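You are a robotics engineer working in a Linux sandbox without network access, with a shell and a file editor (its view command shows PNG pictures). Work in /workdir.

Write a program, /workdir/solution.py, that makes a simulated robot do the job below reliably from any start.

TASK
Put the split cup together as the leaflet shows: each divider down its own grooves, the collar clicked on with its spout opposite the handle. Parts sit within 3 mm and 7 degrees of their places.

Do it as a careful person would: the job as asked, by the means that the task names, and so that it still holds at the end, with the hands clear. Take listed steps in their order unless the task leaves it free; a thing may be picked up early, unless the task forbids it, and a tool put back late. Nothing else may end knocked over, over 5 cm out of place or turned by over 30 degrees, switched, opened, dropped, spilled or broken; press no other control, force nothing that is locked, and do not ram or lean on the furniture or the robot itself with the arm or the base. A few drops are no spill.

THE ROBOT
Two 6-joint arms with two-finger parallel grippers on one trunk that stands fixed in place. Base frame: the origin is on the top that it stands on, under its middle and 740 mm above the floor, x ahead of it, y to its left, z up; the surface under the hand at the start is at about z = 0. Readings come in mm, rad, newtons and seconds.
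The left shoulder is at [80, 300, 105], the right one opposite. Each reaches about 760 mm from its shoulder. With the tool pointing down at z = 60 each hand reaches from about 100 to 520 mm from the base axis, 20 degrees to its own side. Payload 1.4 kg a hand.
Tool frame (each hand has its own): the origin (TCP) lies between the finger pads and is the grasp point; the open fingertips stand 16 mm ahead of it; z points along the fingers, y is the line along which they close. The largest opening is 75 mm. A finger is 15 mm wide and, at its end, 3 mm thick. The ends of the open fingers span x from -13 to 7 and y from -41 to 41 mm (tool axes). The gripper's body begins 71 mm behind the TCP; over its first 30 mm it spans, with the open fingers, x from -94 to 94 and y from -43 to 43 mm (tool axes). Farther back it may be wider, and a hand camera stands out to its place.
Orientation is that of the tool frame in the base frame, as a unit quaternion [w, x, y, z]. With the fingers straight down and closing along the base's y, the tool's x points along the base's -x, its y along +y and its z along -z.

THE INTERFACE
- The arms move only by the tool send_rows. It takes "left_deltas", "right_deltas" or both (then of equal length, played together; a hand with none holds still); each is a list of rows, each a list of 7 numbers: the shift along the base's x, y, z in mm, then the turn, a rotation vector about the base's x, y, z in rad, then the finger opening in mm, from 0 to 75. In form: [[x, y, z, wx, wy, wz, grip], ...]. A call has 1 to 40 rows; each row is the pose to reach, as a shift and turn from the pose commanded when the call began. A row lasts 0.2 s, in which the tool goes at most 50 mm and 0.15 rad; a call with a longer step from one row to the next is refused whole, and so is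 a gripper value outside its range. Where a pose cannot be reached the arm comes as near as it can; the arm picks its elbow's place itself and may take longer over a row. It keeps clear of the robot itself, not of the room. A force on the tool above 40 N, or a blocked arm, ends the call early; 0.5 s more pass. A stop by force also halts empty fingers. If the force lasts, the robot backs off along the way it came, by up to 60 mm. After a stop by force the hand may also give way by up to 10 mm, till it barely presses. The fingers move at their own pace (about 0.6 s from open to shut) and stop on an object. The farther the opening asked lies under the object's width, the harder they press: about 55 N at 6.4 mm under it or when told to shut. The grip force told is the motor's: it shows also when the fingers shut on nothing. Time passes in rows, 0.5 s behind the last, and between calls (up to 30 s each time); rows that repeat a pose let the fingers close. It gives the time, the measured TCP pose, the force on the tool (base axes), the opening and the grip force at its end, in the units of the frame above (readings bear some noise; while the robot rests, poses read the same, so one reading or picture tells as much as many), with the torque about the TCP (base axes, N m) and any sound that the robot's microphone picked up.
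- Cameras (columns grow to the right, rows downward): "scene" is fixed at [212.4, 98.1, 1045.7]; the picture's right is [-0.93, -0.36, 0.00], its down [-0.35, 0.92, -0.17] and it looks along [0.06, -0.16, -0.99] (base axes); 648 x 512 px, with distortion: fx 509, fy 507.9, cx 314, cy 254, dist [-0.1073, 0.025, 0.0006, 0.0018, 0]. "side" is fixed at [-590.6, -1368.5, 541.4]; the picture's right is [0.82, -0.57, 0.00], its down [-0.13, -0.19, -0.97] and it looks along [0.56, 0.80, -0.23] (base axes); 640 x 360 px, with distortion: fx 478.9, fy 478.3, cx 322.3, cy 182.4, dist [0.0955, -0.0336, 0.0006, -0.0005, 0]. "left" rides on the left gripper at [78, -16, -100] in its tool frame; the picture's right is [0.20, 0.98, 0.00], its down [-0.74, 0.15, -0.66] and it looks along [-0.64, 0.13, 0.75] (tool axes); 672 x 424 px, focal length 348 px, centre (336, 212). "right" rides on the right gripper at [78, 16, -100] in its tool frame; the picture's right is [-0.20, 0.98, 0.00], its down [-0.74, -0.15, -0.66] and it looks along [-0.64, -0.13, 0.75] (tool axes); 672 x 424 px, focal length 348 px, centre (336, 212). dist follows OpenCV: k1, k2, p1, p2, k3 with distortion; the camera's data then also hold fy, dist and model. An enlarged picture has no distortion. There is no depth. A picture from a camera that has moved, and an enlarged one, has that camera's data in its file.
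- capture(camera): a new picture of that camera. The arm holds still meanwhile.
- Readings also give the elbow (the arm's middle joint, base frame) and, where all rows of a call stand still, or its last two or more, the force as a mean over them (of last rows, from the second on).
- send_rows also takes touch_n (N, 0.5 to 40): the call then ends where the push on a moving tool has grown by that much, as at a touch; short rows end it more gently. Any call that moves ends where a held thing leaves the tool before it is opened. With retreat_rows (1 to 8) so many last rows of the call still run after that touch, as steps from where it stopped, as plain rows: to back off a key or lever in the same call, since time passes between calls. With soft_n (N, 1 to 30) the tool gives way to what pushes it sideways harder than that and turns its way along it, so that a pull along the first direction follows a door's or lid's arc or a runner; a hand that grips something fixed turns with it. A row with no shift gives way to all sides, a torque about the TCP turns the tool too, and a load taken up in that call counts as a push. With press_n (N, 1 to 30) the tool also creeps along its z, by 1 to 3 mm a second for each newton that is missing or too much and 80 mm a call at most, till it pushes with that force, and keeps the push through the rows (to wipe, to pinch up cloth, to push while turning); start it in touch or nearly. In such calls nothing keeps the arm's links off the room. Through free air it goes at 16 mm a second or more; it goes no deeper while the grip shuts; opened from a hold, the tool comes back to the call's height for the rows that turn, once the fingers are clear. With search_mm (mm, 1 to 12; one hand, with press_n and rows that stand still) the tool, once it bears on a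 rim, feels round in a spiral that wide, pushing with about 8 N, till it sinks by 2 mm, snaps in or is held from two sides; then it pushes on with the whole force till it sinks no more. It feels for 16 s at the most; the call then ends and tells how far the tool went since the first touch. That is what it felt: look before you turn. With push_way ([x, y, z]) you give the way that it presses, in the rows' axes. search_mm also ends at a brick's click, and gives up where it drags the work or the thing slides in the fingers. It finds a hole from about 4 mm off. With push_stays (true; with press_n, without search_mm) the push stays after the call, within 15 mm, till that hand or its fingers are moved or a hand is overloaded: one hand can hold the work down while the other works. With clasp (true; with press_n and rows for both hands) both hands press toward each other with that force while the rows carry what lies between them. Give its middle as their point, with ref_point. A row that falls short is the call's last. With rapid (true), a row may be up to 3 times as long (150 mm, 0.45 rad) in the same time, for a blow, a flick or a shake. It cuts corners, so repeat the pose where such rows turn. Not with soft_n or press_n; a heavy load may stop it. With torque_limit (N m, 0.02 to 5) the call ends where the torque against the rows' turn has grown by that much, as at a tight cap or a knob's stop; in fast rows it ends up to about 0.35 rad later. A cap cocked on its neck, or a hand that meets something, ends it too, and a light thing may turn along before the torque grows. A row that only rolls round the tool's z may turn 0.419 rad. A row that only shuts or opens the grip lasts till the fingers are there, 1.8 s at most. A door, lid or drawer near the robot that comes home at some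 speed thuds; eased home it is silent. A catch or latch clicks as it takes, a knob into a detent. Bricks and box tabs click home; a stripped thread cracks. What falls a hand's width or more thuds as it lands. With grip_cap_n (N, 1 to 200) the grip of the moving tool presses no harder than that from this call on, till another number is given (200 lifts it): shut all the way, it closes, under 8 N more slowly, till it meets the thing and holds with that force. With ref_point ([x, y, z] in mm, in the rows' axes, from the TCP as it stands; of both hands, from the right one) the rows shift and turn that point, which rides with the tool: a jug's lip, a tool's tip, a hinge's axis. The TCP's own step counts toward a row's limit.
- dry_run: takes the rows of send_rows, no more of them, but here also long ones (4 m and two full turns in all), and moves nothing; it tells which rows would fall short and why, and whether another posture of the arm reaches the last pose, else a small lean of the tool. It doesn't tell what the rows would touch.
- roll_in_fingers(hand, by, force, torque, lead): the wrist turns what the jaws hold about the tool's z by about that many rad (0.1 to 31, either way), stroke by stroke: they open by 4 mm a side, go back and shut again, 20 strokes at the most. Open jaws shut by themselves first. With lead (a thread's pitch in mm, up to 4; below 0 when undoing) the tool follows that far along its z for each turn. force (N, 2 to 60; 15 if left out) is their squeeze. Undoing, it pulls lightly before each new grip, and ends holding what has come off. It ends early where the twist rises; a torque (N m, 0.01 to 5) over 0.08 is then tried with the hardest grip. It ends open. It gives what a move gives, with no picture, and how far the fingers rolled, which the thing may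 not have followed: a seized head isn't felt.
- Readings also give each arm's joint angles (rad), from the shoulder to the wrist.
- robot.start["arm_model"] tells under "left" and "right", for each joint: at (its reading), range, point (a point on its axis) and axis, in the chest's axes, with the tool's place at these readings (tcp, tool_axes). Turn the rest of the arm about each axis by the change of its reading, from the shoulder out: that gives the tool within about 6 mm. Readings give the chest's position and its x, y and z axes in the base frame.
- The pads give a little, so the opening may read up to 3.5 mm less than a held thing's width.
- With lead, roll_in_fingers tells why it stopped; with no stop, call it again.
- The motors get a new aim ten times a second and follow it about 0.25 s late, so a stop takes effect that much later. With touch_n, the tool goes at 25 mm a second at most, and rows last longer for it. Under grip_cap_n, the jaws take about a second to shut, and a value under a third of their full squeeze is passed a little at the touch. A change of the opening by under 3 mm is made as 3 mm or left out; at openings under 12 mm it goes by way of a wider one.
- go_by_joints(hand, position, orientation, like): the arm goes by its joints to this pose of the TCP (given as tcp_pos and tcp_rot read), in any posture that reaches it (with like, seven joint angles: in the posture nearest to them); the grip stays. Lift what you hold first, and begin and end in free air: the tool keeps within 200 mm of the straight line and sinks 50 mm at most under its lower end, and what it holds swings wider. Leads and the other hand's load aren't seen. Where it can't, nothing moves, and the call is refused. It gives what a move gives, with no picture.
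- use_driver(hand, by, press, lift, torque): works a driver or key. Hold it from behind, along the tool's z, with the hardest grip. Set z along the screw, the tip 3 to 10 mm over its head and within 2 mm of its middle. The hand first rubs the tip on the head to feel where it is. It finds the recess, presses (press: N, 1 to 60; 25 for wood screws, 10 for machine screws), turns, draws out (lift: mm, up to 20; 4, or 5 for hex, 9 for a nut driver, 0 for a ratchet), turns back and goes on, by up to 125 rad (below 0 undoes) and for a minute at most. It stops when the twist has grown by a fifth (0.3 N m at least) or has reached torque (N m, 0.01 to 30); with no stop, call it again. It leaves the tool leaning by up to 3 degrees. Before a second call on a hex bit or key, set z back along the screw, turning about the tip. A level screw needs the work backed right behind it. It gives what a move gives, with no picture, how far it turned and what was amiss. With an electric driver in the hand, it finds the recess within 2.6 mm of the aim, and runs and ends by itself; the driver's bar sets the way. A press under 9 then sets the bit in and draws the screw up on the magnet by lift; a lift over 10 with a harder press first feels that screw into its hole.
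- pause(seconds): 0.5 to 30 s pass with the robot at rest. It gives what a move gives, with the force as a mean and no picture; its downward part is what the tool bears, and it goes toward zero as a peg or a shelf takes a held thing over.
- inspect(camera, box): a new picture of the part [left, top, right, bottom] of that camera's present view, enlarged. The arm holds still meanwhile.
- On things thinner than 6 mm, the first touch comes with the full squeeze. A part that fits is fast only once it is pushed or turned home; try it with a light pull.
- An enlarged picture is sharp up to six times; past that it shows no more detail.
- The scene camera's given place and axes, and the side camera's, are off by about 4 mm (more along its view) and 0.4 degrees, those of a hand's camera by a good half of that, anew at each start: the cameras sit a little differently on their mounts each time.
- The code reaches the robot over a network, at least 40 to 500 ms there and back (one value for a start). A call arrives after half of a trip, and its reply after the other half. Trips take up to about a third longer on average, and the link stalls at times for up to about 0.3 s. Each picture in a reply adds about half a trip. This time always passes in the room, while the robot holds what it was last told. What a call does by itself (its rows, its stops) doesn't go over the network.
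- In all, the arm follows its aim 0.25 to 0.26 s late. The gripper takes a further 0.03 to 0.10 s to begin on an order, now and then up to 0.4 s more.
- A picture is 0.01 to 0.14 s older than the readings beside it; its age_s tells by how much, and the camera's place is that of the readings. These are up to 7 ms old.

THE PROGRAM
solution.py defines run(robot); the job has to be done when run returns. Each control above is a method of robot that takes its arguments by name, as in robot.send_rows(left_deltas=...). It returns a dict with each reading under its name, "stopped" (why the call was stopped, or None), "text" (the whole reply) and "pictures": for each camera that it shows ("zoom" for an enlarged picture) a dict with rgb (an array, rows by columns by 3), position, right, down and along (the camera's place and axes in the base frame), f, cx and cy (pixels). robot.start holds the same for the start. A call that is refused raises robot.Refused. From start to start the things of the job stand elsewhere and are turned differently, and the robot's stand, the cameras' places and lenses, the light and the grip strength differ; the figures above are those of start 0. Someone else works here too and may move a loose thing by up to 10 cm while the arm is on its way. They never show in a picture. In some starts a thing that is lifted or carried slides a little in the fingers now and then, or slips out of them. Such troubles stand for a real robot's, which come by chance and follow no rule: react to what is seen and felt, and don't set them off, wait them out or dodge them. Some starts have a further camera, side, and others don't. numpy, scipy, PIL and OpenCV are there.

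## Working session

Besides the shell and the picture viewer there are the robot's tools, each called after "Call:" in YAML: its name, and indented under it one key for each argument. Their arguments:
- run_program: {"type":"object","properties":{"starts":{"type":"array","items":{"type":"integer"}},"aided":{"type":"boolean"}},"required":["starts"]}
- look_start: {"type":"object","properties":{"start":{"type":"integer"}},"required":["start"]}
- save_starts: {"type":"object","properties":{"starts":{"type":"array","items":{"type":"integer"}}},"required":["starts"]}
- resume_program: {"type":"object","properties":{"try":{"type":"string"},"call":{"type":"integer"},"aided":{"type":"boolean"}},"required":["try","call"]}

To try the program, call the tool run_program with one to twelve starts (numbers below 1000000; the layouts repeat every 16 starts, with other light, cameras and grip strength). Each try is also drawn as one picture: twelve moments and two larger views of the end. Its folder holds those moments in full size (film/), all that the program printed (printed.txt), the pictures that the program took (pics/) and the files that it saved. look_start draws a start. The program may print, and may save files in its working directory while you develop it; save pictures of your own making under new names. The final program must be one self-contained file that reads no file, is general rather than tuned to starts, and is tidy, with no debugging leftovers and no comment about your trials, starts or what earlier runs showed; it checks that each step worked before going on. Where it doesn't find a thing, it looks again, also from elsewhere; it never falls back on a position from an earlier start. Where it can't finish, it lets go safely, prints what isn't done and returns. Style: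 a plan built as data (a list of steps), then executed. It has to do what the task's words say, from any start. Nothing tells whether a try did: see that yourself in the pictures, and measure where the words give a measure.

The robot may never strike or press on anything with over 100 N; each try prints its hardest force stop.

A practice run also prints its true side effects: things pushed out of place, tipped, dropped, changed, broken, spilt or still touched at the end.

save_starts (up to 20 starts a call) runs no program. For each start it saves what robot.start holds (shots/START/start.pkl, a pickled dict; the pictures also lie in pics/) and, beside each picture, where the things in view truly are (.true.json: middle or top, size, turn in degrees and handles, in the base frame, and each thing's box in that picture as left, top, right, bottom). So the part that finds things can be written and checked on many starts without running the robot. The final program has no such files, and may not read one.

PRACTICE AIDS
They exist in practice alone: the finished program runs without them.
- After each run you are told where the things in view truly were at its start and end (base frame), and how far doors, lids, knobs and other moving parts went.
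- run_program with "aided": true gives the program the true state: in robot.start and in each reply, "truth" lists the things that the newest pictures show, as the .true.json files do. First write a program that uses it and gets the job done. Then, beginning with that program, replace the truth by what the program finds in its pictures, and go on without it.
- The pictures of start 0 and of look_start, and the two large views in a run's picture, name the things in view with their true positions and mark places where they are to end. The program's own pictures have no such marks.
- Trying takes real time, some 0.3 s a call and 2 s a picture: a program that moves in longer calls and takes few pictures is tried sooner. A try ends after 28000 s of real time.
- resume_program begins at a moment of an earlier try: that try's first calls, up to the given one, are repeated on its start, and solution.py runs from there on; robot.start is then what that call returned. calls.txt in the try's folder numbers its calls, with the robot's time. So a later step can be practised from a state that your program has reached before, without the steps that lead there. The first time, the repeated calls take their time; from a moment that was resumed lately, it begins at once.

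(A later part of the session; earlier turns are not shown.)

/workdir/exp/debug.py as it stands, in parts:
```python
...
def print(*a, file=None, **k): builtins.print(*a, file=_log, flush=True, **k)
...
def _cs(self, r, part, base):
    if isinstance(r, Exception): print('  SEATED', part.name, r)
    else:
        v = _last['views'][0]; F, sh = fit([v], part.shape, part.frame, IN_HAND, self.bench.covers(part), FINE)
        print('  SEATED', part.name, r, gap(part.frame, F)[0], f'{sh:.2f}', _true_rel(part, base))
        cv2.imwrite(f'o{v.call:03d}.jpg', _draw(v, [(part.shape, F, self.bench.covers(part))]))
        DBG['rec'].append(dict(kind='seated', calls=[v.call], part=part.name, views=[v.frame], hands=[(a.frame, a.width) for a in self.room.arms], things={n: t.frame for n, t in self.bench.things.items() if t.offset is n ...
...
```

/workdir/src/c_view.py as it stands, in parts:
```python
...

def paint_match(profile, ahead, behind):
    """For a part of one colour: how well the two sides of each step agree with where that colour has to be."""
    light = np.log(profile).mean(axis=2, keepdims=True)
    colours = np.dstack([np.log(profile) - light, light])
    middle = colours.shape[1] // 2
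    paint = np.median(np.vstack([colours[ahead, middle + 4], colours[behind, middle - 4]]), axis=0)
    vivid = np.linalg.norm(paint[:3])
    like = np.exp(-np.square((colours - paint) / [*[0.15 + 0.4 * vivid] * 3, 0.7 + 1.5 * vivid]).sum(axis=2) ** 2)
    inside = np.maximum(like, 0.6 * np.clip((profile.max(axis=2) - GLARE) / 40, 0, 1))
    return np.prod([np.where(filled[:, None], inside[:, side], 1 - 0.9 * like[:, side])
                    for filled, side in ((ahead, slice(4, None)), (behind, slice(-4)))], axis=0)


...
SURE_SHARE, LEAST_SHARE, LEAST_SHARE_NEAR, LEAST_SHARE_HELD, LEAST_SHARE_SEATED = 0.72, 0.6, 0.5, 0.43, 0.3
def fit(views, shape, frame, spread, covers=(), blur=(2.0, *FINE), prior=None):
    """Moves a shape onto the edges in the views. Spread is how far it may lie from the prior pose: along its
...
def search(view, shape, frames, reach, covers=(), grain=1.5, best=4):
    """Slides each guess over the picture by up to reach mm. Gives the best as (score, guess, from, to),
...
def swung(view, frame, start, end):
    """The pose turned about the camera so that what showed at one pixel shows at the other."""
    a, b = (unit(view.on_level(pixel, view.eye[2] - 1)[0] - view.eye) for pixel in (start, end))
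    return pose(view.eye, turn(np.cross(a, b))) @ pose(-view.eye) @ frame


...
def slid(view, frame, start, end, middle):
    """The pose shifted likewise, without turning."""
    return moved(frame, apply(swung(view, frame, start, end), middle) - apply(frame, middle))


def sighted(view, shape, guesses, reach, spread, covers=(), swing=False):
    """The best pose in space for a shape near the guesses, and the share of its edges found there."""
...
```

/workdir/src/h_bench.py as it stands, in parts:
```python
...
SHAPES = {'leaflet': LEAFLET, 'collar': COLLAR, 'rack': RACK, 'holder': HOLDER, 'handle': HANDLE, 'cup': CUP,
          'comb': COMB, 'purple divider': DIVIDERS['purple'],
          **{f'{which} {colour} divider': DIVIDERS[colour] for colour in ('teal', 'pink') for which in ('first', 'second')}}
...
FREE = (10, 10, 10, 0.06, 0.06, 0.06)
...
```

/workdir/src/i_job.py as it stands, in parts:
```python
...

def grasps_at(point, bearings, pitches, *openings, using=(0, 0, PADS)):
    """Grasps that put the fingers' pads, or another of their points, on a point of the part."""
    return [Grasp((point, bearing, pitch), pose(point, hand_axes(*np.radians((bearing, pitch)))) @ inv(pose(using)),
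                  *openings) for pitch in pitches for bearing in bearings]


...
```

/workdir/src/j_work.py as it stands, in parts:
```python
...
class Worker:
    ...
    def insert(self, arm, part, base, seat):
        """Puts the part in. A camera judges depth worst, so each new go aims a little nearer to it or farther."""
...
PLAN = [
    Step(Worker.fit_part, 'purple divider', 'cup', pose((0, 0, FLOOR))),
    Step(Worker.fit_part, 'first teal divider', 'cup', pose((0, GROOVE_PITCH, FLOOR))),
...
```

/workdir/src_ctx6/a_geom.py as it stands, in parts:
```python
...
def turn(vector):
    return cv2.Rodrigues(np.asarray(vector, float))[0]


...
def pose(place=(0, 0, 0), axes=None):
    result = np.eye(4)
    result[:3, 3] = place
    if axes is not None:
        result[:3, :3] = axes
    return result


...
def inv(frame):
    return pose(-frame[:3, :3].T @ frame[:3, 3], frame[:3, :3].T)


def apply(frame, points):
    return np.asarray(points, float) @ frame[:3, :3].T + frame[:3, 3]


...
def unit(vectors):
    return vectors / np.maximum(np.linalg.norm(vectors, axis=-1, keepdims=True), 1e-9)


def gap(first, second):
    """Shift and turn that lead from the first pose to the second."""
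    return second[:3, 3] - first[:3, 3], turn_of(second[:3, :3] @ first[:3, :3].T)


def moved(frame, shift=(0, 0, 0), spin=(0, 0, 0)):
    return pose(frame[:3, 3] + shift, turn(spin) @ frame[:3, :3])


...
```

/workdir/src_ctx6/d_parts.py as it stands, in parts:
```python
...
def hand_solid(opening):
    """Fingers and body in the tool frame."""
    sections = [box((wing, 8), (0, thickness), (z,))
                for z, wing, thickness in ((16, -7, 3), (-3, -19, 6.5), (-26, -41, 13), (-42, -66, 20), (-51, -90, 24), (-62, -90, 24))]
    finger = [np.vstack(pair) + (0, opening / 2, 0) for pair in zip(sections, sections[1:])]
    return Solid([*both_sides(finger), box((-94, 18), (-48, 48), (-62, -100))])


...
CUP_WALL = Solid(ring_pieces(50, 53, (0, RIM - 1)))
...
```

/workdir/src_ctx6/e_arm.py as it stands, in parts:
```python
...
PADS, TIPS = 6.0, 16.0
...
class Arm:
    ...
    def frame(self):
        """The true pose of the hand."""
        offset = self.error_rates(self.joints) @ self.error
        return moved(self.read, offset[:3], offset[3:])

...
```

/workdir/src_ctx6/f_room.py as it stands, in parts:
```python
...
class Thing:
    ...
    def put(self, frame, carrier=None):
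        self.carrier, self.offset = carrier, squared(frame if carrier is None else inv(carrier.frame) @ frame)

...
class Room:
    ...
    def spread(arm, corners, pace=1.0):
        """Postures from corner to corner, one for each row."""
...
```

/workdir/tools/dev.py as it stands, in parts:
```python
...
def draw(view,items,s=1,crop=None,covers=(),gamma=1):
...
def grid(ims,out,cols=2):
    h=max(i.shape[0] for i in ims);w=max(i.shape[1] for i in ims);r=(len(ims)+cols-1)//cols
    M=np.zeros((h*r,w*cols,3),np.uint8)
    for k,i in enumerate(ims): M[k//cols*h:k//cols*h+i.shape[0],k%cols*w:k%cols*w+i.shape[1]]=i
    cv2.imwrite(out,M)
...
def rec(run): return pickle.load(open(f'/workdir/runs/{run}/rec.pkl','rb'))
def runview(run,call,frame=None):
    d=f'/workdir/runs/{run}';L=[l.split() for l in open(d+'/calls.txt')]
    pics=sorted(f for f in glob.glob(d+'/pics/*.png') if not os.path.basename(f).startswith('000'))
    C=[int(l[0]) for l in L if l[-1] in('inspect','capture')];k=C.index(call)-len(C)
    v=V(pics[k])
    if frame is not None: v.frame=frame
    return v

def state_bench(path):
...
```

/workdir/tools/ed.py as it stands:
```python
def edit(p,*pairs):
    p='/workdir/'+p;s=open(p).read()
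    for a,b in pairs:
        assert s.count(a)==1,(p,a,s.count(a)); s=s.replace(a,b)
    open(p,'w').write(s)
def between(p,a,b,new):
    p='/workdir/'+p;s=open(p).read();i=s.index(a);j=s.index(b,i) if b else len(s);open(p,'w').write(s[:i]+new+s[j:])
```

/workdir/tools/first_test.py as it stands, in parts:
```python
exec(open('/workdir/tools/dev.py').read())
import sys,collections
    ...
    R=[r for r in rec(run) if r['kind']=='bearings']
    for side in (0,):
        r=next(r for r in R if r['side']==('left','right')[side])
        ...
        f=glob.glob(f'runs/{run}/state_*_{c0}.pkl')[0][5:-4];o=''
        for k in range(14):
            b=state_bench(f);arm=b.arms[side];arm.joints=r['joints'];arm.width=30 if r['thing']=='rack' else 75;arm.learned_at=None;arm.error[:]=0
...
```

View /workdir/v/a.png

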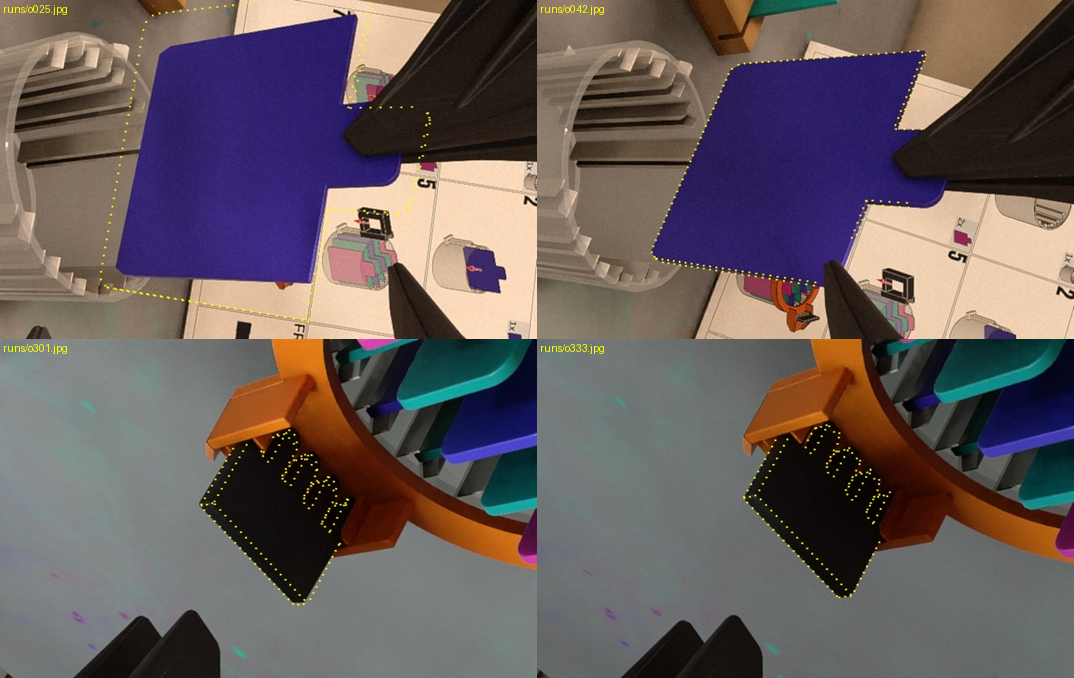

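```bash
cd /workdir && cat > /tmp/t.py <<'E'
exec(open('/workdir/tools/dev.py').read())
run='031_start80';R=rec(run);r=next(r for r in R if r['kind']=='held')
b=state_bench(f'{run}/state_0_9');arm=b.arms[0]
for n,f in r['things'].items(): b.things[n].put(f)
arm.read=r['hand'];arm.error[:]=0;arm.width=r['width'];part=b.things['purple divider']
v=runview(run,r['calls'][0],r['views'][0]);o=b.arms[1];o.read=[x for x in R if x['kind']=='bearings' and x['call']==24][0]['true'];o.error[:]=0
covers=b.covers(part);off=inv(arm.frame)@r['frame']
guesses=[arm.frame@pose((0,0,PADS),turn((0,a,0)))@pose((0,0,-PADS))@off for a in (0,-.08,.08,-.17,.17,-.3,.3)]
ims=[draw(v,[(part.shape,guesses[0])],covers=covers)]
for s,*hit in search(v,part.shape,guesses,22,covers,best=8):
    st=slid(v,*hit,part.shape.middle);F,sh=fit([v],part.shape,st,FREE,covers)
    d=apply(F,part.shape.middle)-apply(guesses[0],part.shape.middle)
    print(f'{s:.3f}',[k for k,g in enumerate(guesses) if g is hit[0]],hit[2]-hit[1],f'{sh:.2f}',d,d@v.frame[:3,2],np.degrees(gap(guesses[0],F)[1]))
    ims.append(draw(v,[(part.shape,st),(part.shape,F)],covers=covers))
grid(ims[:4],'v/a.png',2)
E
python3 /tmp/t.py; sed -n 18,40p runs/031_start80/log.txt | grep -v find | cut -c1-180
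```

```text
0.472 [0] [ -6.89 -10.34] 0.08 [-11.09  -2.64   3.1 ] -11.41040142109007 [ 1.93 -0.16  0.43]
0.406 [2] [-10.34   3.45] 0.07 [-6.27  2.3   0.98] -5.663262264447603 [2.66 2.09 0.7 ]
0.323 [0] [-20.68  -6.89] 0.10 [-18.59  -6.52   6.48] -19.97060840723402 [ 2.04  1.58 -1.51]
0.257 [2] [3.45 0.  ] 0.09 [-16.35  -5.48   6.89] -18.11314253553411 [ 3.28 -0.73 -0.4 ]
0.230 [1] [  0.   -27.58] 0.09 [-11.1   -0.46   2.93] -11.102561654444319 [-1.89 -1.5   1.96]
0.216 [6] [ 0.   68.94] 0.18 [19.12 -3.2  -4.97] 18.649583238448038 [ 9.52  0.01 -0.2 ]
0.212 [1] [ 13.79 -31.02] 0.11 [-16.42  -4.46  12.28] -20.687209091985604 [-5.93  0.92  1.38]
0.193 [4] [-3.45 24.13] 0.16 [-13.86  -9.8    5.52] -15.756965547165349 [7.64 0.26 6.66]
  #23 travel right -> [ 263.1 -145.5  210.5] off [0.7 1.2 0.5] 
  held purple div x1 share 0.21 tool-in-part [  3.8   0.6 103.3] pitch 45.3 w 2.0 F [ 6.8 -4.1  4.6] REL [ -0.2  -0.2 114.9] y-179.8 t[0.4 0.3] 
Trying again: the purple divider cannot be made out in the hand.
  #28 travel left -> [201.4 436.  215.2] off [0.4 0.4 0.6] 
  #30 travel right -> [ 125.  -472.9  205. ] off [-1.5  0.6  1.8] 
#34 ===== STEP 0 fit_part purple divider
#34 t=108 CHOOSE purple divider: left lee 8 w 3 pitch 45 bearing 180 final True to [346.4 -55.8   5.2] y90.1 t[-0. -0.]
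  #36 travel right -> [ 250.7 -164.9  207.5] off [ 0.6  0.4 -0.5] 
  #37 right sees cup share 0.69 hand off [-0.9  0.2  1.5] [-0.1 -0.   0.1]
  #40 travel left -> [346.  -49.3 222.1] off [ 0.4 -2.2 -0.6] 
  #40 travel right -> [ 249.8 -164.7  209. ] off [ 0.6  0.4 -0.5] 
  held purple div x1 share 0.84 tool-in-part [  1.5   2.6 107.3] pitch 47.0 w 2.0 F [-0.3  2.  -1.1] REL [ -8.8   2.7 114.8] y-180.0 t[ 1.9 -0.3] 
    #43 at 96: aside 0.3 above 0.2 [-0.1 -0.2]
  held purple div x1 share 0.82 tool-in-part [  1.7   0.7 107.5] pitch 46.8 w 2.0 F [ 5.7 -5.3  3.9] REL [  0.5  -1.5 101.2] y179.6 t[0.  0.2] 
    #45 at 96: aside 1.4 above -0.0 [-0.5  1.5]
    #46 at 96: aside 0.7 above -1.3 [ 1.3 -0.1]
  held purple div x1 share 0.82 tool-in-part [  2.6   1.5 107.7] pitch 47.0 w 2.0 F [ 3.1 -2.8  2.3] REL [-0.8  0.3 99.7] y-179.9 t[0.6 0.4] 
    #48 at 96: aside 0.5 above -1.5 [ 0.8 -0.3]
  held purple div x1 share 0.82 tool-in-part [  2.3   1.3 107.6] pitch 46.9 w 2.0 F [ 3.6 -2.7  1.2] REL [-0.6  0.2 77.6] y-179.8 t[ 0.2 -0.1] 
```

View /workdir/v/a.png

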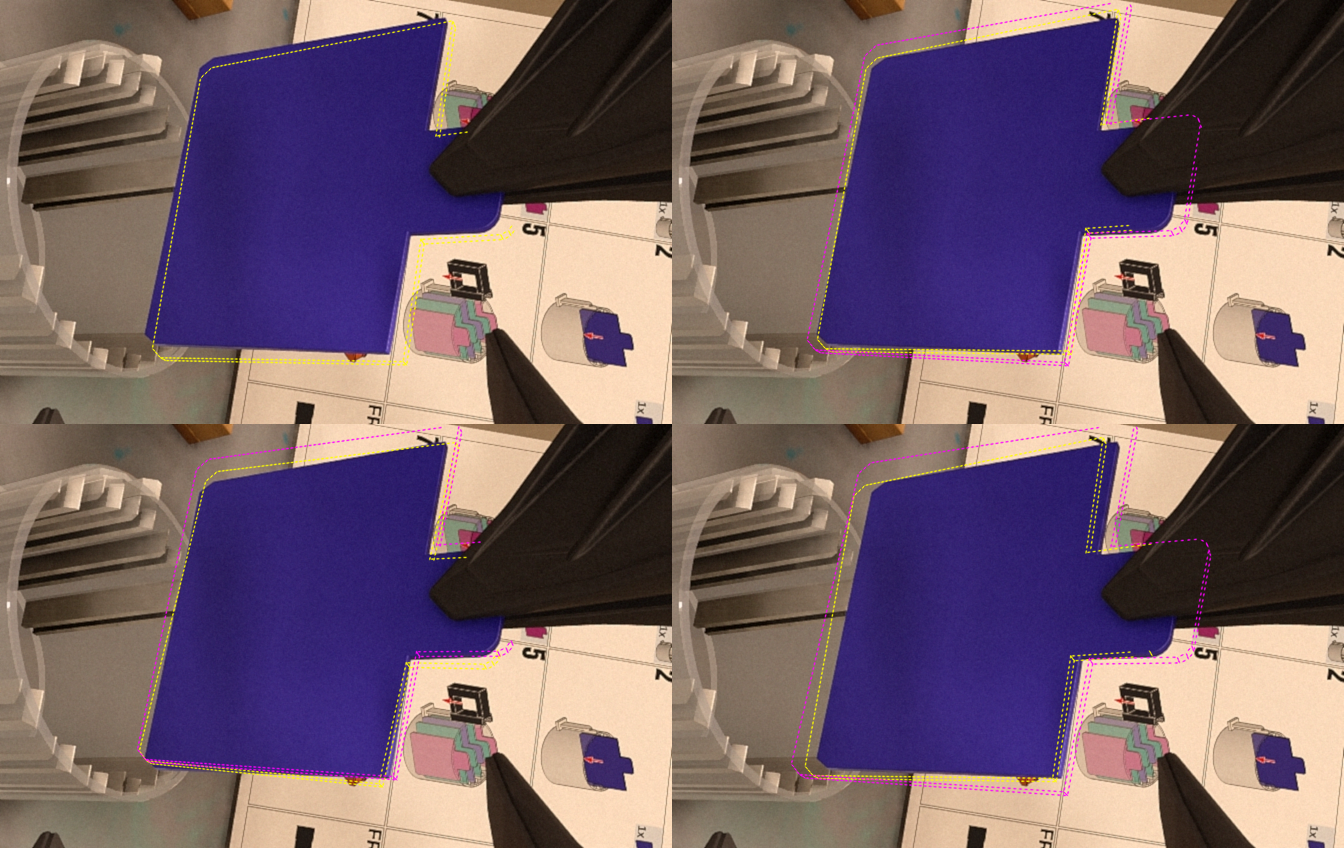

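```bash
cd /workdir && cat tools/held_test.py | head -40; cat tools/false_test.py | head -30
```

```text
exec(open('/workdir/tools/dev.py').read())
import sys,re
def nums(s): return np.array([float(x) for x in re.findall(r'-?\d+\.?\d*(?:e-?\d+)?',s)])
def cases(run,kinds):
    d=f'/workdir/runs/{run}';L=[l for l in open(d+'/log.txt' if os.path.exists(d+'/log.txt') else d+'/printed.txt') if l.startswith('  held')]
    R=[r for r in rec(run) if r['kind']=='held'];assert len(L)==len(R),(run,len(L),len(R))
    first=set()
    for l,r in zip(L,R):
        m=re.search(r'ERR \[(.*?)\] yaw (\S+)',l)
        if not m or not any(k in r['part'] for k in kinds): continue
        r['run']=run;r['shape']=SHAPES[r['part']];r['true']=apply(r['frame'],r['shape'].middle)-nums(m[1]);r['yaw']=yaw_of(r['frame'])-np.radians(float(m[2]))
        r['V']=[runview(run,c,f) for c,f in zip(r['calls'],r['views'])]
        T={n:f for n,f in r['things'].items() if n!=r['part']}
        r['covers']=[(hand_solid(r['width']),r['hand'],2.)]+[(SHAPES[n].solid,f,.4) for n,f in T.items()]+[(CUP_WALL,T['cup'],0.)]
        yield r
def err(r,F): return np.r_[apply(F,r['shape'].middle)-r['true'],np.degrees(wrap(2*(yaw_of(F)-r['yaw']))/2)]
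exec(open('/workdir/tools/dev.py').read())
import sys
rng=np.random.default_rng(1)
for run in sys.argv[1:]:
    R=[r for r in rec(run) if r['kind']=='bearings'];S=sorted([(int(f.split('_')[-1][:-4]),f) for f in glob.glob(f'/workdir/runs/{run}/state_*')]);done=set()
    for r in R:
        f=[f for c,f in S if c<r['call']][-1];key=(f.split('state_')[1][0],r['thing'],r['side'])
        if key in done or r['thing'] in('rack','holder') or key[0] in '123': continue
        done.add(key);b=state_bench(f.split('runs/')[1][:-4]);th=b.things[r['thing']];v=runview(run,r['call'],r['view']);shape=b.whole(th)
        arm=b.arms[r['side']=='right'];cov=[(hand_solid(60),r['true'],2.0)];out=[]
        for d in (0,15,25,40,50,60,70,85,100):
            F=moved(squared(r['frame']),(*d*heading(rng.uniform(0,7)),0))
            seen,share=sighted(v,shape,[rolled(v,F,apply(F,shape.middle),x) for x in (0,-.05,.05,-.1,.1)],35,FREE,cov)
            e=np.linalg.norm(apply(seen,shape.middle)-apply(r['frame'],shape.middle))
            out.append(f"{share:.2f}{'*' if e<3 else ' '}")
        print(run[-2:],key,*out)
```

```bash
cd /workdir && cat > tools/regress.py <<'E'
exec(open('/workdir/tools/dev.py').read())
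import sys,collections
# recorded gauges, replayed from disturbed guesses; optional patch file as first argument
exec(open(sys.argv[1]).read())
rng=np.random.default_rng(0);C=collections.defaultdict(list)
for run in sys.argv[2:]:
    seen=collections.Counter()
    for r in rec(run):
        if r['kind']=='held':
            k=r['part'].split()[-1];seen[r['part']]+=1
            if seen[r['part']]>2 or r['part'].startswith('second') or (run,r['calls'][0])==('031_start80',25): continue
            sh=SHAPES[r['part']];v=runview(run,r['calls'][0],r['views'][0]);T={n:f for n,f in r['things'].items() if n!=r['part']}
            cov=[(hand_solid(r['width']),r['hand'],2.)]+[(SHAPES[n].solid,f,.4) for n,f in T.items()]+[(CUP_WALL,T['cup'],0.)]
        elif r['kind']=='bearings' and r['thing'] in('handle','collar') and not seen['comb'] and not seen['b'+r['thing']]:
            k='loose '+r['thing'];seen['b'+r['thing']]+=1;sh=SHAPES[r['thing']];v=runview(run,r['call'],r['view']);cov=[(hand_solid(60),r['true'],2.)]
        else: continue
        if k=='comb': continue
        for d in (-14,0,14):
            G=moved(r['frame'],d*unit(apply(r['frame'],sh.middle)-v.eye)*(1 if r['kind']=='held' else .6)+rng.normal(0,2,3),rng.normal(0,.015,3))
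            F,s=sighted(v,sh,[G],22,FREE,cov);e=np.linalg.norm(apply(F,sh.middle)-apply(r['frame'],sh.middle));C[k].append((e,s))
for k,L in C.items():
    L=np.array(L);ok=L[:,0]<2.5;print(k,len(L),'ok',ok.sum(),'median err %.2f share %.3f'%(np.median(L[ok,0]),L[ok,1].mean()),'bad',L[~ok].round(2).tolist()[:8])
E
echo "" > /tmp/none.py
cat > /tmp/new.py <<'E'
src=open('/workdir/src/c_view.py').read()
a=src.index('def paint_match');b=src.index('GLARE = ')
exec(src[a:b].replace("np.vstack([colours[ahead, middle + 4], colours[behind, middle - 4]]), axis=0)","np.vstack([colours[ahead, middle + 4:], colours[behind, :middle - 3]]), axis=(0, 1))"))
E
R="031_start80 031_start81 031_start84 031_start85 031_start88 030_start72 030_start68 031_start104"
python3 tools/regress.py /tmp/none.py $R > /tmp/r1.txt 2>&1 & python3 tools/regress.py /tmp/new.py $R > /tmp/r2.txt 2>&1; wait; cat /tmp/r1.txt; echo; cat /tmp/r2.txt
```

```text
divider 141 ok 99 median err 0.04 share 0.766 bad [[24.8, 0.18], [29.11, 0.17], [29.15, 0.22], [2.68, 0.61], [42.21, 0.27], [28.51, 0.2], [43.92, 0.19], [14.1, 0.22]]
loose handle 24 ok 24 median err 0.03 share 0.705 bad []
handle 48 ok 48 median err 0.07 share 0.712 bad []
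loose collar 24 ok 24 median err 0.13 share 0.798 bad []
collar 48 ok 47 median err 0.33 share 0.717 bad [[9.99, 0.39]]

divider 141 ok 133 median err 0.04 share 0.754 bad [[2.69, 0.62], [2.73, 0.61], [2.71, 0.61], [17.16, 0.15], [6.08, 0.54], [27.65, 0.15], [19.54, 0.18], [12.89, 0.59]]
loose handle 24 ok 24 median err 0.04 share 0.705 bad []
handle 48 ok 48 median err 0.05 share 0.711 bad []
loose collar 24 ok 24 median err 0.08 share 0.801 bad []
collar 48 ok 47 median err 0.35 share 0.717 bad [[4.8, 0.35]]
```

```bash
cd /workdir && python3 - <<'E'
import sys; sys.path.insert(0,'tools')
from ed import *
edit('src/c_view.py',("np.vstack([colours[ahead, middle + 4], colours[behind, middle - 4]]), axis=0)","np.vstack([colours[ahead, middle + 4:], colours[behind, :middle - 3]]), axis=(0, 1))"))
E
cat > /tmp/new.py <<'E'
def sighted(view, shape, guesses, reach, spread, covers=(), swing=False):
    depth = spread[0] * unit(apply(guesses[0], shape.middle) - view.eye)
    guesses = [moved(guess, step * depth) for step in (0, -1, 1) for guess in guesses]
    results = []
    for _, *hit in search(view, shape, guesses, reach, covers, best=9 if swing else 4):
        if len(results) < 3 or max(result[1] for result in results) < SURE_SHARE:
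            start = swung(view, *hit) if swing else slid(view, *hit, shape.middle)
            results.append((*fit([view], shape, start, spread, covers), start))
    if not results:
        return guesses[0], 0.0
    frame, share, start = max(results, key=lambda result: result[1])
    return max((frame, share), fit([view], shape, frame, spread, covers, prior=start), key=lambda result: result[1])
E
R="031_start80 031_start81 031_start84 031_start85 031_start88 030_start72 030_start68 031_start104"
R2="031_start83 031_start86 031_start87 031_start89 031_start98 030_start70 030_start73 030_start77"
time (python3 tools/regress.py /tmp/new.py $R > /tmp/r1.txt 2>&1 & python3 tools/regress.py /tmp/new.py $R2 > /tmp/r2.txt 2>&1; wait); cat /tmp/r1.txt; echo; cat /tmp/r2.txt
```

```text
divider 141 ok 139 median err 0.04 share 0.755 bad [[2.71, 0.61], [6.29, 0.53]]
loose handle 24 ok 23 median err 0.03 share 0.702 bad [[2.58, 0.8]]
handle 48 ok 48 median err 0.04 share 0.713 bad []
loose collar 24 ok 24 median err 0.08 share 0.802 bad []
collar 48 ok 48 median err 0.26 share 0.715 bad []

divider 144 ok 144 median err 0.03 share 0.773 bad []
loose handle 24 ok 19 median err 0.02 share 0.675 bad [[2.59, 0.69], [3.92, 0.6], [4.24, 0.55], [4.25, 0.55], [3.89, 0.54]]
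handle 48 ok 48 median err 0.03 share 0.693 bad []
loose collar 24 ok 21 median err 0.29 share 0.801 bad [[23.95, 0.77], [23.95, 0.77], [23.96, 0.77]]
collar 48 ok 48 median err 0.03 share 0.733 bad []
real	2m26.911s
user	4m50.087s
sys	0m1.733s
```

```bash
cd /workdir && python3 - <<'E'
import sys; sys.path.insert(0,'tools')
from ed import *
between('src/c_view.py',"def sighted(",None,'''def sighted(view, shape, guesses, reach, spread, covers=(), swing=False):
    """The best pose in space for a shape near the guesses, and the share of its edges found there."""
    depth, results = spread[0] * unit(apply(guesses[0], shape.middle) - view.eye), []
    guesses = [moved(guess, step * depth) for step in (0, -1, 1) for guess in guesses]
    for _, *hit in search(view, shape, guesses, reach, covers, best=9 if swing else 4):
        if len(results) < 3 or max(result[1] for result in results) < SURE_SHARE:
            start = swung(view, *hit) if swing else slid(view, *hit, shape.middle)
            results.append((*fit([view], shape, start, spread, covers), start))
    if not results:
        return guesses[0], 0.0
    frame, share, start = max(results, key=lambda result: result[1])
    return max((frame, share), fit([view], shape, frame, spread, covers, prior=start), key=lambda result: result[1])
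''')
edit('tools/regress.py',("C[k].append((e,s))","C[k].append((e,s))\n            if e>2.5: print(run,k,r.get('call',r.get('calls')),round(e,1),round(s,2));IM.append(draw(v,[(sh,r['frame']),(sh,F)],covers=cov))"),("rng=np","IM=[];rng=np"),("for k,L in C.items():","if IM: grid(IM[:6],f'v/r{len(sys.argv)}.png',2)\nfor k,L in C.items():"))
E
sed -i "s/        if k=='comb': continue/        if k=='comb' or k not in os.environ.get('K',k): continue/" tools/regress.py
K="loose handle" python3 tools/regress.py /tmp/none.py 031_start83 031_start86 031_start87 031_start89 031_start98 030_start70 030_start73 030_start77 | grep -v "^handle" & K=divider python3 tools/regress.py /tmp/none.py 031_start80 031_start81 031_start84 031_start85 031_start88 030_start72 030_start68; wait; python3 tools/mont.py v/a.png 2 0.5 v/r10.png v/r9.png
```

```text
031_start83 handle [185] 2.8 0.66
031_start86 loose handle 155 3.8 0.59
030_start77 loose handle 149 4.1 0.55
030_start77 loose handle 149 4.3 0.55
030_start77 loose handle 149 3.9 0.51
loose handle 24 ok 20 median err 0.04 share 0.680 bad [[3.82, 0.59], [4.08, 0.55], [4.27, 0.55], [3.95, 0.51]]
031_start80 divider [73] 2.7 0.61
031_start88 divider [62] 6.2 0.53
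divider 123 ok 121 median err 0.04 share 0.751 bad [[2.71, 0.61], [6.2, 0.53]]
```

View /workdir/v/r10.png

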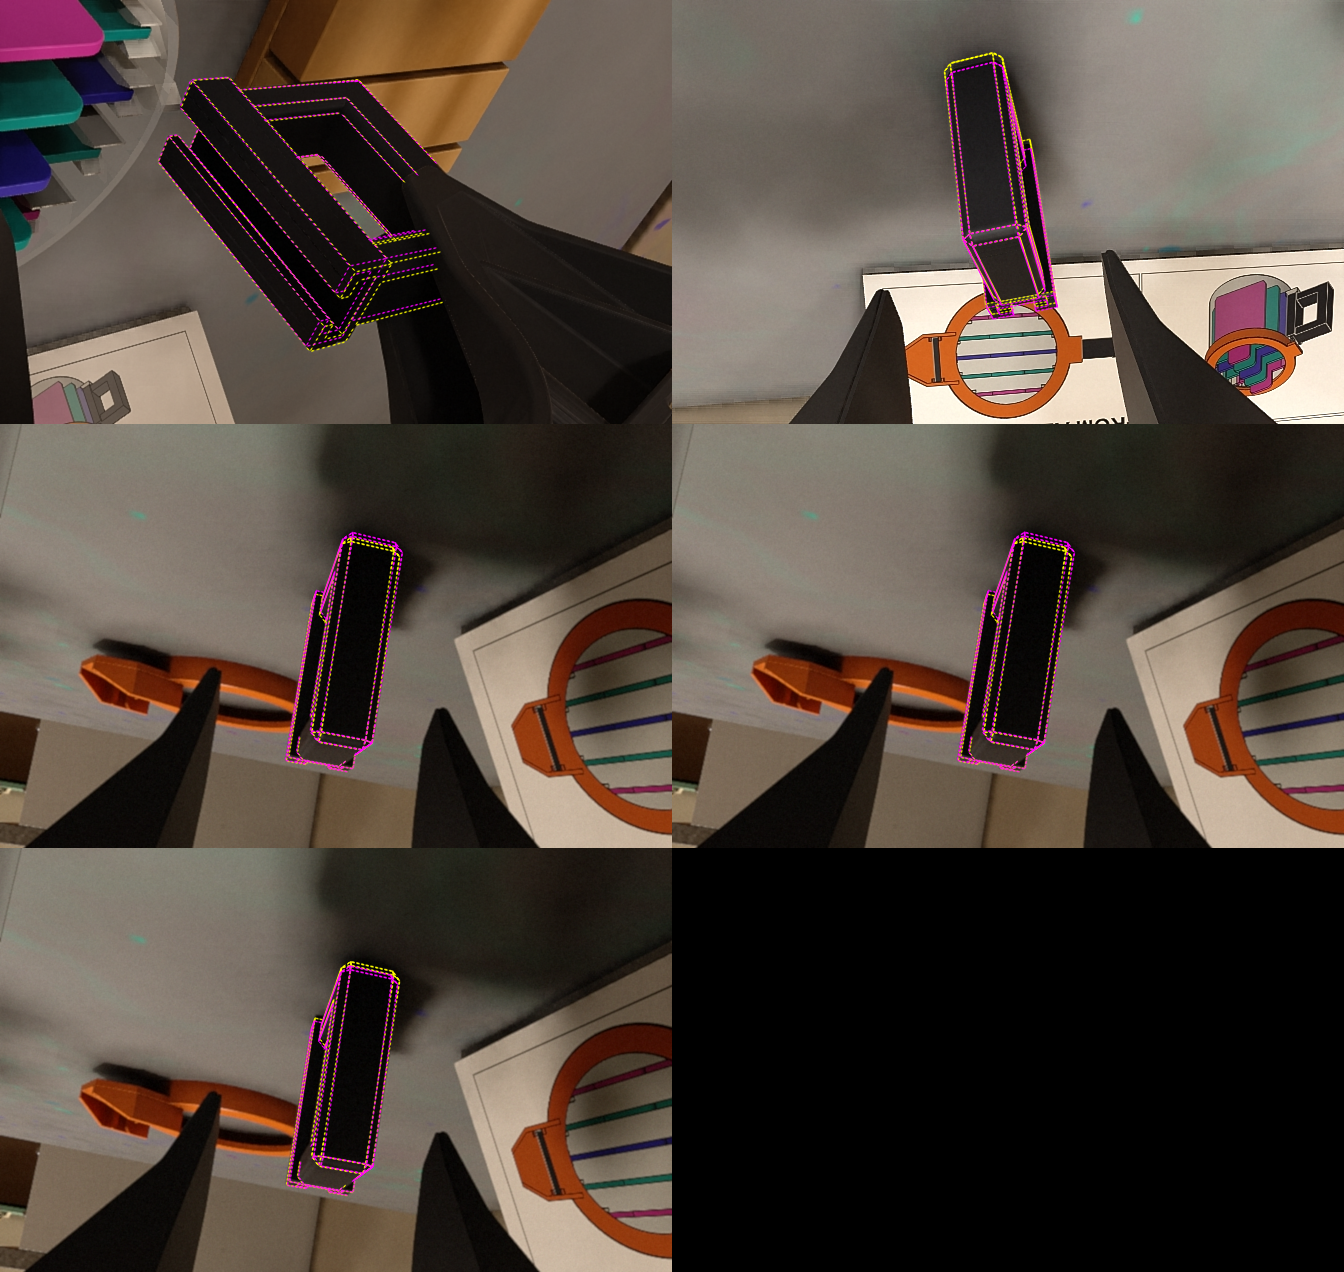

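```bash
cd /workdir && python3 - <<'E'
import sys; sys.path.insert(0,'tools')
from ed import *
between('src/c_view.py',"def sighted(",None,'''def sighted(view, shape, guesses, reach, spread, covers=(), swing=False):
    """The best pose in space for a shape near the guesses, and the share of its edges found there."""
    depths = np.outer((0, -1, 1), spread[0] * unit(apply(guesses[0], shape.middle) - view.eye))
    hits = [(*hit, depth) for depth in depths
            for hit in search(view, shape, [moved(guess, depth) for guess in guesses], reach, covers)]
    results = []
    for _, *hit, depth in sorted(hits, key=lambda hit: -hit[0])[:10 if swing else 4]:
        if len(results) < 3 or max(result[1] for result in results) < SURE_SHARE:
            start = swung(view, *hit) if swing else slid(view, *hit, shape.middle)
            prior = moved(start, -depth)
            results.append((*fit([view], shape, start, spread, covers, prior=prior), prior))
    if not results:
        return guesses[0], 0.0
    frame, share, prior = max(results, key=lambda result: result[1])
    return max((frame, share), fit([view], shape, frame, spread, covers, prior=prior), key=lambda result: result[1])
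''')
E
R="031_start80 031_start81 031_start84 031_start85 031_start88 030_start72 030_start68 031_start104"
R2="031_start83 031_start86 031_start87 031_start89 031_start98 030_start70 030_start73 030_start77"
time (python3 tools/regress.py /tmp/none.py $R > /tmp/r1.txt 2>&1 & python3 tools/regress.py /tmp/none.py $R2 > /tmp/r2.txt 2>&1; wait); cat /tmp/r1.txt; echo; cat /tmp/r2.txt
```

```text
031_start80 divider [70] 2.6 0.63
031_start88 divider [62] 6.1 0.53
divider 141 ok 139 median err 0.04 share 0.755 bad [[2.58, 0.63], [6.12, 0.53]]
loose handle 24 ok 24 median err 0.03 share 0.706 bad []
handle 48 ok 48 median err 0.06 share 0.712 bad []
loose collar 24 ok 24 median err 0.08 share 0.802 bad []
collar 48 ok 48 median err 0.28 share 0.715 bad []

031_start86 loose handle 155 3.9 0.6
030_start70 loose collar 234 24.0 0.77
030_start70 loose collar 234 24.0 0.77
030_start70 loose collar 234 24.0 0.77
030_start77 loose handle 149 4.2 0.55
030_start77 loose handle 149 4.1 0.55
030_start77 loose handle 149 4.0 0.55
divider 144 ok 144 median err 0.03 share 0.773 bad []
loose handle 24 ok 20 median err 0.05 share 0.676 bad [[3.92, 0.6], [4.24, 0.55], [4.14, 0.55], [3.97, 0.55]]
handle 48 ok 48 median err 0.03 share 0.693 bad []
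loose collar 24 ok 21 median err 0.30 share 0.801 bad [[23.95, 0.77], [23.95, 0.77], [23.95, 0.77]]
collar 48 ok 48 median err 0.03 share 0.733 bad []
real	2m32.452s
user	4m59.683s
sys	0m2.343s
```

```bash
cd /workdir && sed -i 's/for side in (0,):/for side in (0,1):/; s/range(14)/range(5)/' tools/first_test.py; python3 tools/first_test.py 030_start69 030_start68 030_start70 030_start75 030_start76 & python3 tools/first_test.py 030_start72 030_start73 030_start74 030_start82 030_start78; wait; grep -n "find collar" runs/031_start86/log.txt | head -3; grep -n "find handle" runs/031_start81/log.txt | head -3
```

```text
030_start82 rack  ok ok lost ok ok
{('rack', 'ok'): 24, ('cup', 'ok'): 25, ('rack', 'lost'): 1} 191s
{('rack', 'ok'): 25, ('cup', 'ok'): 25} 198s
4:#7 find collar False last share 0.25 
12:#16 find collar True last share 0.73 [ 233.7 -435.7   -0. ] y131.0 t[0. 0.]
154:#232 find collar True last share 0.75 [ 337.4 -402.6    0. ] y71.4 t[0. 0.]
8:#19 find handle False last share 0.28 
12:#27 find handle True last share 0.78 [ 265.9 -402.1   -0. ] y-153.4 t[0. 0.]
114:#177 find handle True last share 0.79 [317.8 -11.4  -0. ] y-50.8 t[-0. -0.]
```

```bash
cd /workdir && awk 'length>120{print FILENAME":"FNR": "$0}' src/*.py; cat src/[a-z]_*.py > /tmp/all.py; python3 - <<'E'
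import ast,re
s=open('/tmp/all.py').read();t=ast.parse(s)
names=set()
for n in ast.walk(t):
    if isinstance(n,(ast.FunctionDef,ast.ClassDef)): names.add(n.name)
    if isinstance(n,ast.Name) and isinstance(n.ctx,ast.Store): names.add(n.id)
    if isinstance(n,ast.Attribute) and isinstance(n.ctx,ast.Store): names.add(n.attr)
    if isinstance(n,ast.arg): names.add(n.arg)
print([n for n in names if len(re.findall(r'\b'+n+r'\b',s))<2])
for f in ast.walk(t):
    if isinstance(f,ast.FunctionDef):
        L={n.id for n in ast.walk(f) if isinstance(n,ast.Name) and isinstance(n.ctx,ast.Load)}
        S={n.id for n in ast.walk(f) if isinstance(n,ast.Name) and isinstance(n.ctx,ast.Store)}|{a.arg for a in f.args.args}
        u=S-L-{'_','self'}
        if u: print(f.name,u)
E
```

```text
src/b_shape.py:78:         points, ways = spaced([edge for piece in self.solid.pieces[:len(pieces)] for edge in hull_edges(piece)], spacing)
src/b_shape.py:91:         whole.solid = Solid(self.solid.pieces + [apply(at, piece) for shape, at in others for piece in shape.solid.pieces])
src/c_view.py:88:     slope, contrast = np.linalg.norm(steps, axis=2), np.linalg.norm(steps / profile[:, 1:-1], axis=2)[:, 1:-1] * TONE_GAIN
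src/d_parts.py:42:     channel = both_sides([box((19.9, 27.95), (8.9, 11.95), (1.25, 63.35)), box((25.3, 27.95), (4.2, 8.9), (1.25, 63.35))])
src/d_parts.py:51:     floor = np.array([(x, side * y, z) for x, y in ((50, 23), (71.9, 23), (90, 12)) for side in (-1, 1) for z in (11, 14)])
src/d_parts.py:68:     return Shape([box((-16.2, 16.2), (-25.2, 25.2), (0, 8)), *both_sides([box((3.2, 16.2), (-25.2, 25.2), (8, 19.2))], 0)],
src/d_parts.py:79:                 for z, wing, thickness in ((16, -7, 3), (-3, -19, 6.5), (-26, -41, 13), (-42, -66, 20), (-51, -90, 24), (-62, -90, 24))]
src/e_arm.py:169:                    for k, shares in ((1, (0.4, 0.7)), (2, (0, 0.25, 0.5, 0.75)), (3, (0, 1)), (4, (1,))) for share in shares]
src/e_arm.py:200:             last = min(spin, spin - 2 * np.pi * unit(spin), key=lambda way: np.linalg.norm(way - last) + 1e-6 * (way @ way))
src/e_arm.py:208:         return any(f"row {len(lead) + k + 1}: the arm would meet the robot's body" in text for k in range(len(postures)))
src/f_room.py:99:         yield [np.array([start, *vias, end]) for vias in itertools.product(self.exits(arm, start), self.exits(arm, end))]
src/h_bench.py:5:           **{f'{which} {colour} divider': DIVIDERS[colour] for colour in ('teal', 'pink') for which in ('first', 'second')}}
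src/h_bench.py:102:             waiting = [thing for thing in self.things.values() if thing.offset is None and thing.shape is DIVIDERS.get(colour)]
src/h_bench.py:105:                 fits = [fit([view], waiting[0].shape, lean, (0.3, 0.3, 0.02, 0.003, 0.003, 0.001), self.covers(waiting[0]))
src/h_bench.py:132:         """Finds things from above; what is hidden there is sought with the arms elsewhere, then with the hands' cameras.
src/h_bench.py:161:         """One slot looks like the next, so the dividers' colours decide between a pose of the rack and those beside it."""
src/h_bench.py:163:             return result[1] + 0.2 * sum(DIVIDERS.get(colour_at(view, apply(result[0] @ thing.offset, TAB))) is thing.shape
src/h_bench.py:167:         return max([fit([view], shape, seen @ pose((0, shift, 0)), FREE, covers) for shift in RACK_SLOTS[1:-1]], key=agreement)
src/h_bench.py:175:             seen, share = standing(view, shape, [moved(frame, spin=(0, 0, yaw)) for yaw in (0, -0.07, 0.07)], 15, covers, 1)
src/i_job.py:205:                        for way in self.holds(collar, [collar.frame], self.ways(flange_presses(angle)))[:1]], key=awkwardness)
src/i_job.py:228:             hidden = hand_solid(OPEN).hides(local[hopeful].reshape(-1, 3), arm.mount[:3, 3], 3.0).reshape(len(hopeful), -1)
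src/i_job.py:232:             result[hopeful] = merits[hopeful] + np.where(room > 12, room.clip(0, 35), -np.inf) + 80 * (shown[hopeful] & ~hidden).mean(axis=1)
src/i_job.py:236:         """A posture from which the arm's camera watches the other hand work, from the side; its present one if that will do."""
src/j_work.py:12:     return pose(pivot, turn(np.cross(offset[:3, across] * np.sign(offset[1, across]), (0, 1, 0)))) @ pose(-pivot) @ offset
src/j_work.py:29:         """Brings the hand before a grasp, by what its camera shows. A hand that has not looked yet stays farther off."""
src/j_work.py:107:         if not eyes or handling.own_look and lens.within(lens.project(apply(base.frame, base.shape.points))).mean() > 0.6:
src/j_work.py:136:         """Looks whether a part that was let go stands upright in its place, and notes its height if it is stuck above."""
src/j_work.py:226:             seats = [base.frame @ step.seat @ upright(0, 0, 0, np.radians(angle)) for angle in HANDLING[part.name].turns]
['run']
```

```bash
cd /workdir && wc -l src/*.py && cat tools/build.sh && awk 'length>120{print FILENAME":"FNR": "$0}' src/*.py
```

```text
   79 src/a_geom.py
  105 src/b_shape.py
  236 src/c_view.py
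   89 src/d_parts.py
  290 src/e_arm.py
  141 src/f_room.py
  107 src/g_find.py
  202 src/h_bench.py
  249 src/i_job.py
  337 src/j_work.py
 1835 total
cd /workdir; cat src/[a-z]_*.py > solution.py
for f in "$@"; do cat exp/$f.py >> solution.py; done
python3 -c "exec(open('solution.py').read())"
src/b_shape.py:78:         points, ways = spaced([edge for piece in self.solid.pieces[:len(pieces)] for edge in hull_edges(piece)], spacing)
src/b_shape.py:91:         whole.solid = Solid(self.solid.pieces + [apply(at, piece) for shape, at in others for piece in shape.solid.pieces])
src/c_view.py:88:     slope, contrast = np.linalg.norm(steps, axis=2), np.linalg.norm(steps / profile[:, 1:-1], axis=2)[:, 1:-1] * TONE_GAIN
src/d_parts.py:42:     channel = both_sides([box((19.9, 27.95), (8.9, 11.95), (1.25, 63.35)), box((25.3, 27.95), (4.2, 8.9), (1.25, 63.35))])
src/d_parts.py:51:     floor = np.array([(x, side * y, z) for x, y in ((50, 23), (71.9, 23), (90, 12)) for side in (-1, 1) for z in (11, 14)])
src/d_parts.py:68:     return Shape([box((-16.2, 16.2), (-25.2, 25.2), (0, 8)), *both_sides([box((3.2, 16.2), (-25.2, 25.2), (8, 19.2))], 0)],
src/d_parts.py:79:                 for z, wing, thickness in ((16, -7, 3), (-3, -19, 6.5), (-26, -41, 13), (-42, -66, 20), (-51, -90, 24), (-62, -90, 24))]
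src/e_arm.py:169:                    for k, shares in ((1, (0.4, 0.7)), (2, (0, 0.25, 0.5, 0.75)), (3, (0, 1)), (4, (1,))) for share in shares]
src/e_arm.py:200:             last = min(spin, spin - 2 * np.pi * unit(spin), key=lambda way: np.linalg.norm(way - last) + 1e-6 * (way @ way))
src/e_arm.py:208:         return any(f"row {len(lead) + k + 1}: the arm would meet the robot's body" in text for k in range(len(postures)))
src/f_room.py:99:         yield [np.array([start, *vias, end]) for vias in itertools.product(self.exits(arm, start), self.exits(arm, end))]
src/h_bench.py:5:           **{f'{which} {colour} divider': DIVIDERS[colour] for colour in ('teal', 'pink') for which in ('first', 'second')}}
src/h_bench.py:102:             waiting = [thing for thing in self.things.values() if thing.offset is None and thing.shape is DIVIDERS.get(colour)]
src/h_bench.py:105:                 fits = [fit([view], waiting[0].shape, lean, (0.3, 0.3, 0.02, 0.003, 0.003, 0.001), self.covers(waiting[0]))
src/h_bench.py:132:         """Finds things from above; what is hidden there is sought with the arms elsewhere, then with the hands' cameras.
src/h_bench.py:161:         """One slot looks like the next, so the dividers' colours decide between a pose of the rack and those beside it."""
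src/h_bench.py:163:             return result[1] + 0.2 * sum(DIVIDERS.get(colour_at(view, apply(result[0] @ thing.offset, TAB))) is thing.shape
src/h_bench.py:167:         return max([fit([view], shape, seen @ pose((0, shift, 0)), FREE, covers) for shift in RACK_SLOTS[1:-1]], key=agreement)
src/h_bench.py:175:             seen, share = standing(view, shape, [moved(frame, spin=(0, 0, yaw)) for yaw in (0, -0.07, 0.07)], 15, covers, 1)
src/i_job.py:205:                        for way in self.holds(collar, [collar.frame], self.ways(flange_presses(angle)))[:1]], key=awkwardness)
src/i_job.py:228:             hidden = hand_solid(OPEN).hides(local[hopeful].reshape(-1, 3), arm.mount[:3, 3], 3.0).reshape(len(hopeful), -1)
src/i_job.py:232:             result[hopeful] = merits[hopeful] + np.where(room > 12, room.clip(0, 35), -np.inf) + 80 * (shown[hopeful] & ~hidden).mean(axis=1)
src/i_job.py:236:         """A posture from which the arm's camera watches the other hand work, from the side; its present one if that will do."""
src/j_work.py:12:     return pose(pivot, turn(np.cross(offset[:3, across] * np.sign(offset[1, across]), (0, 1, 0)))) @ pose(-pivot) @ offset
src/j_work.py:29:         """Brings the hand before a grasp, by what its camera shows. A hand that has not looked yet stays farther off."""
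src/j_work.py:107:         if not eyes or handling.own_look and lens.within(lens.project(apply(base.frame, base.shape.points))).mean() > 0.6:
src/j_work.py:136:         """Looks whether a part that was let go stands upright in its place, and notes its height if it is stuck above."""
src/j_work.py:226:             seats = [base.frame @ step.seat @ upright(0, 0, 0, np.radians(angle)) for angle in HANDLING[part.name].turns]
```

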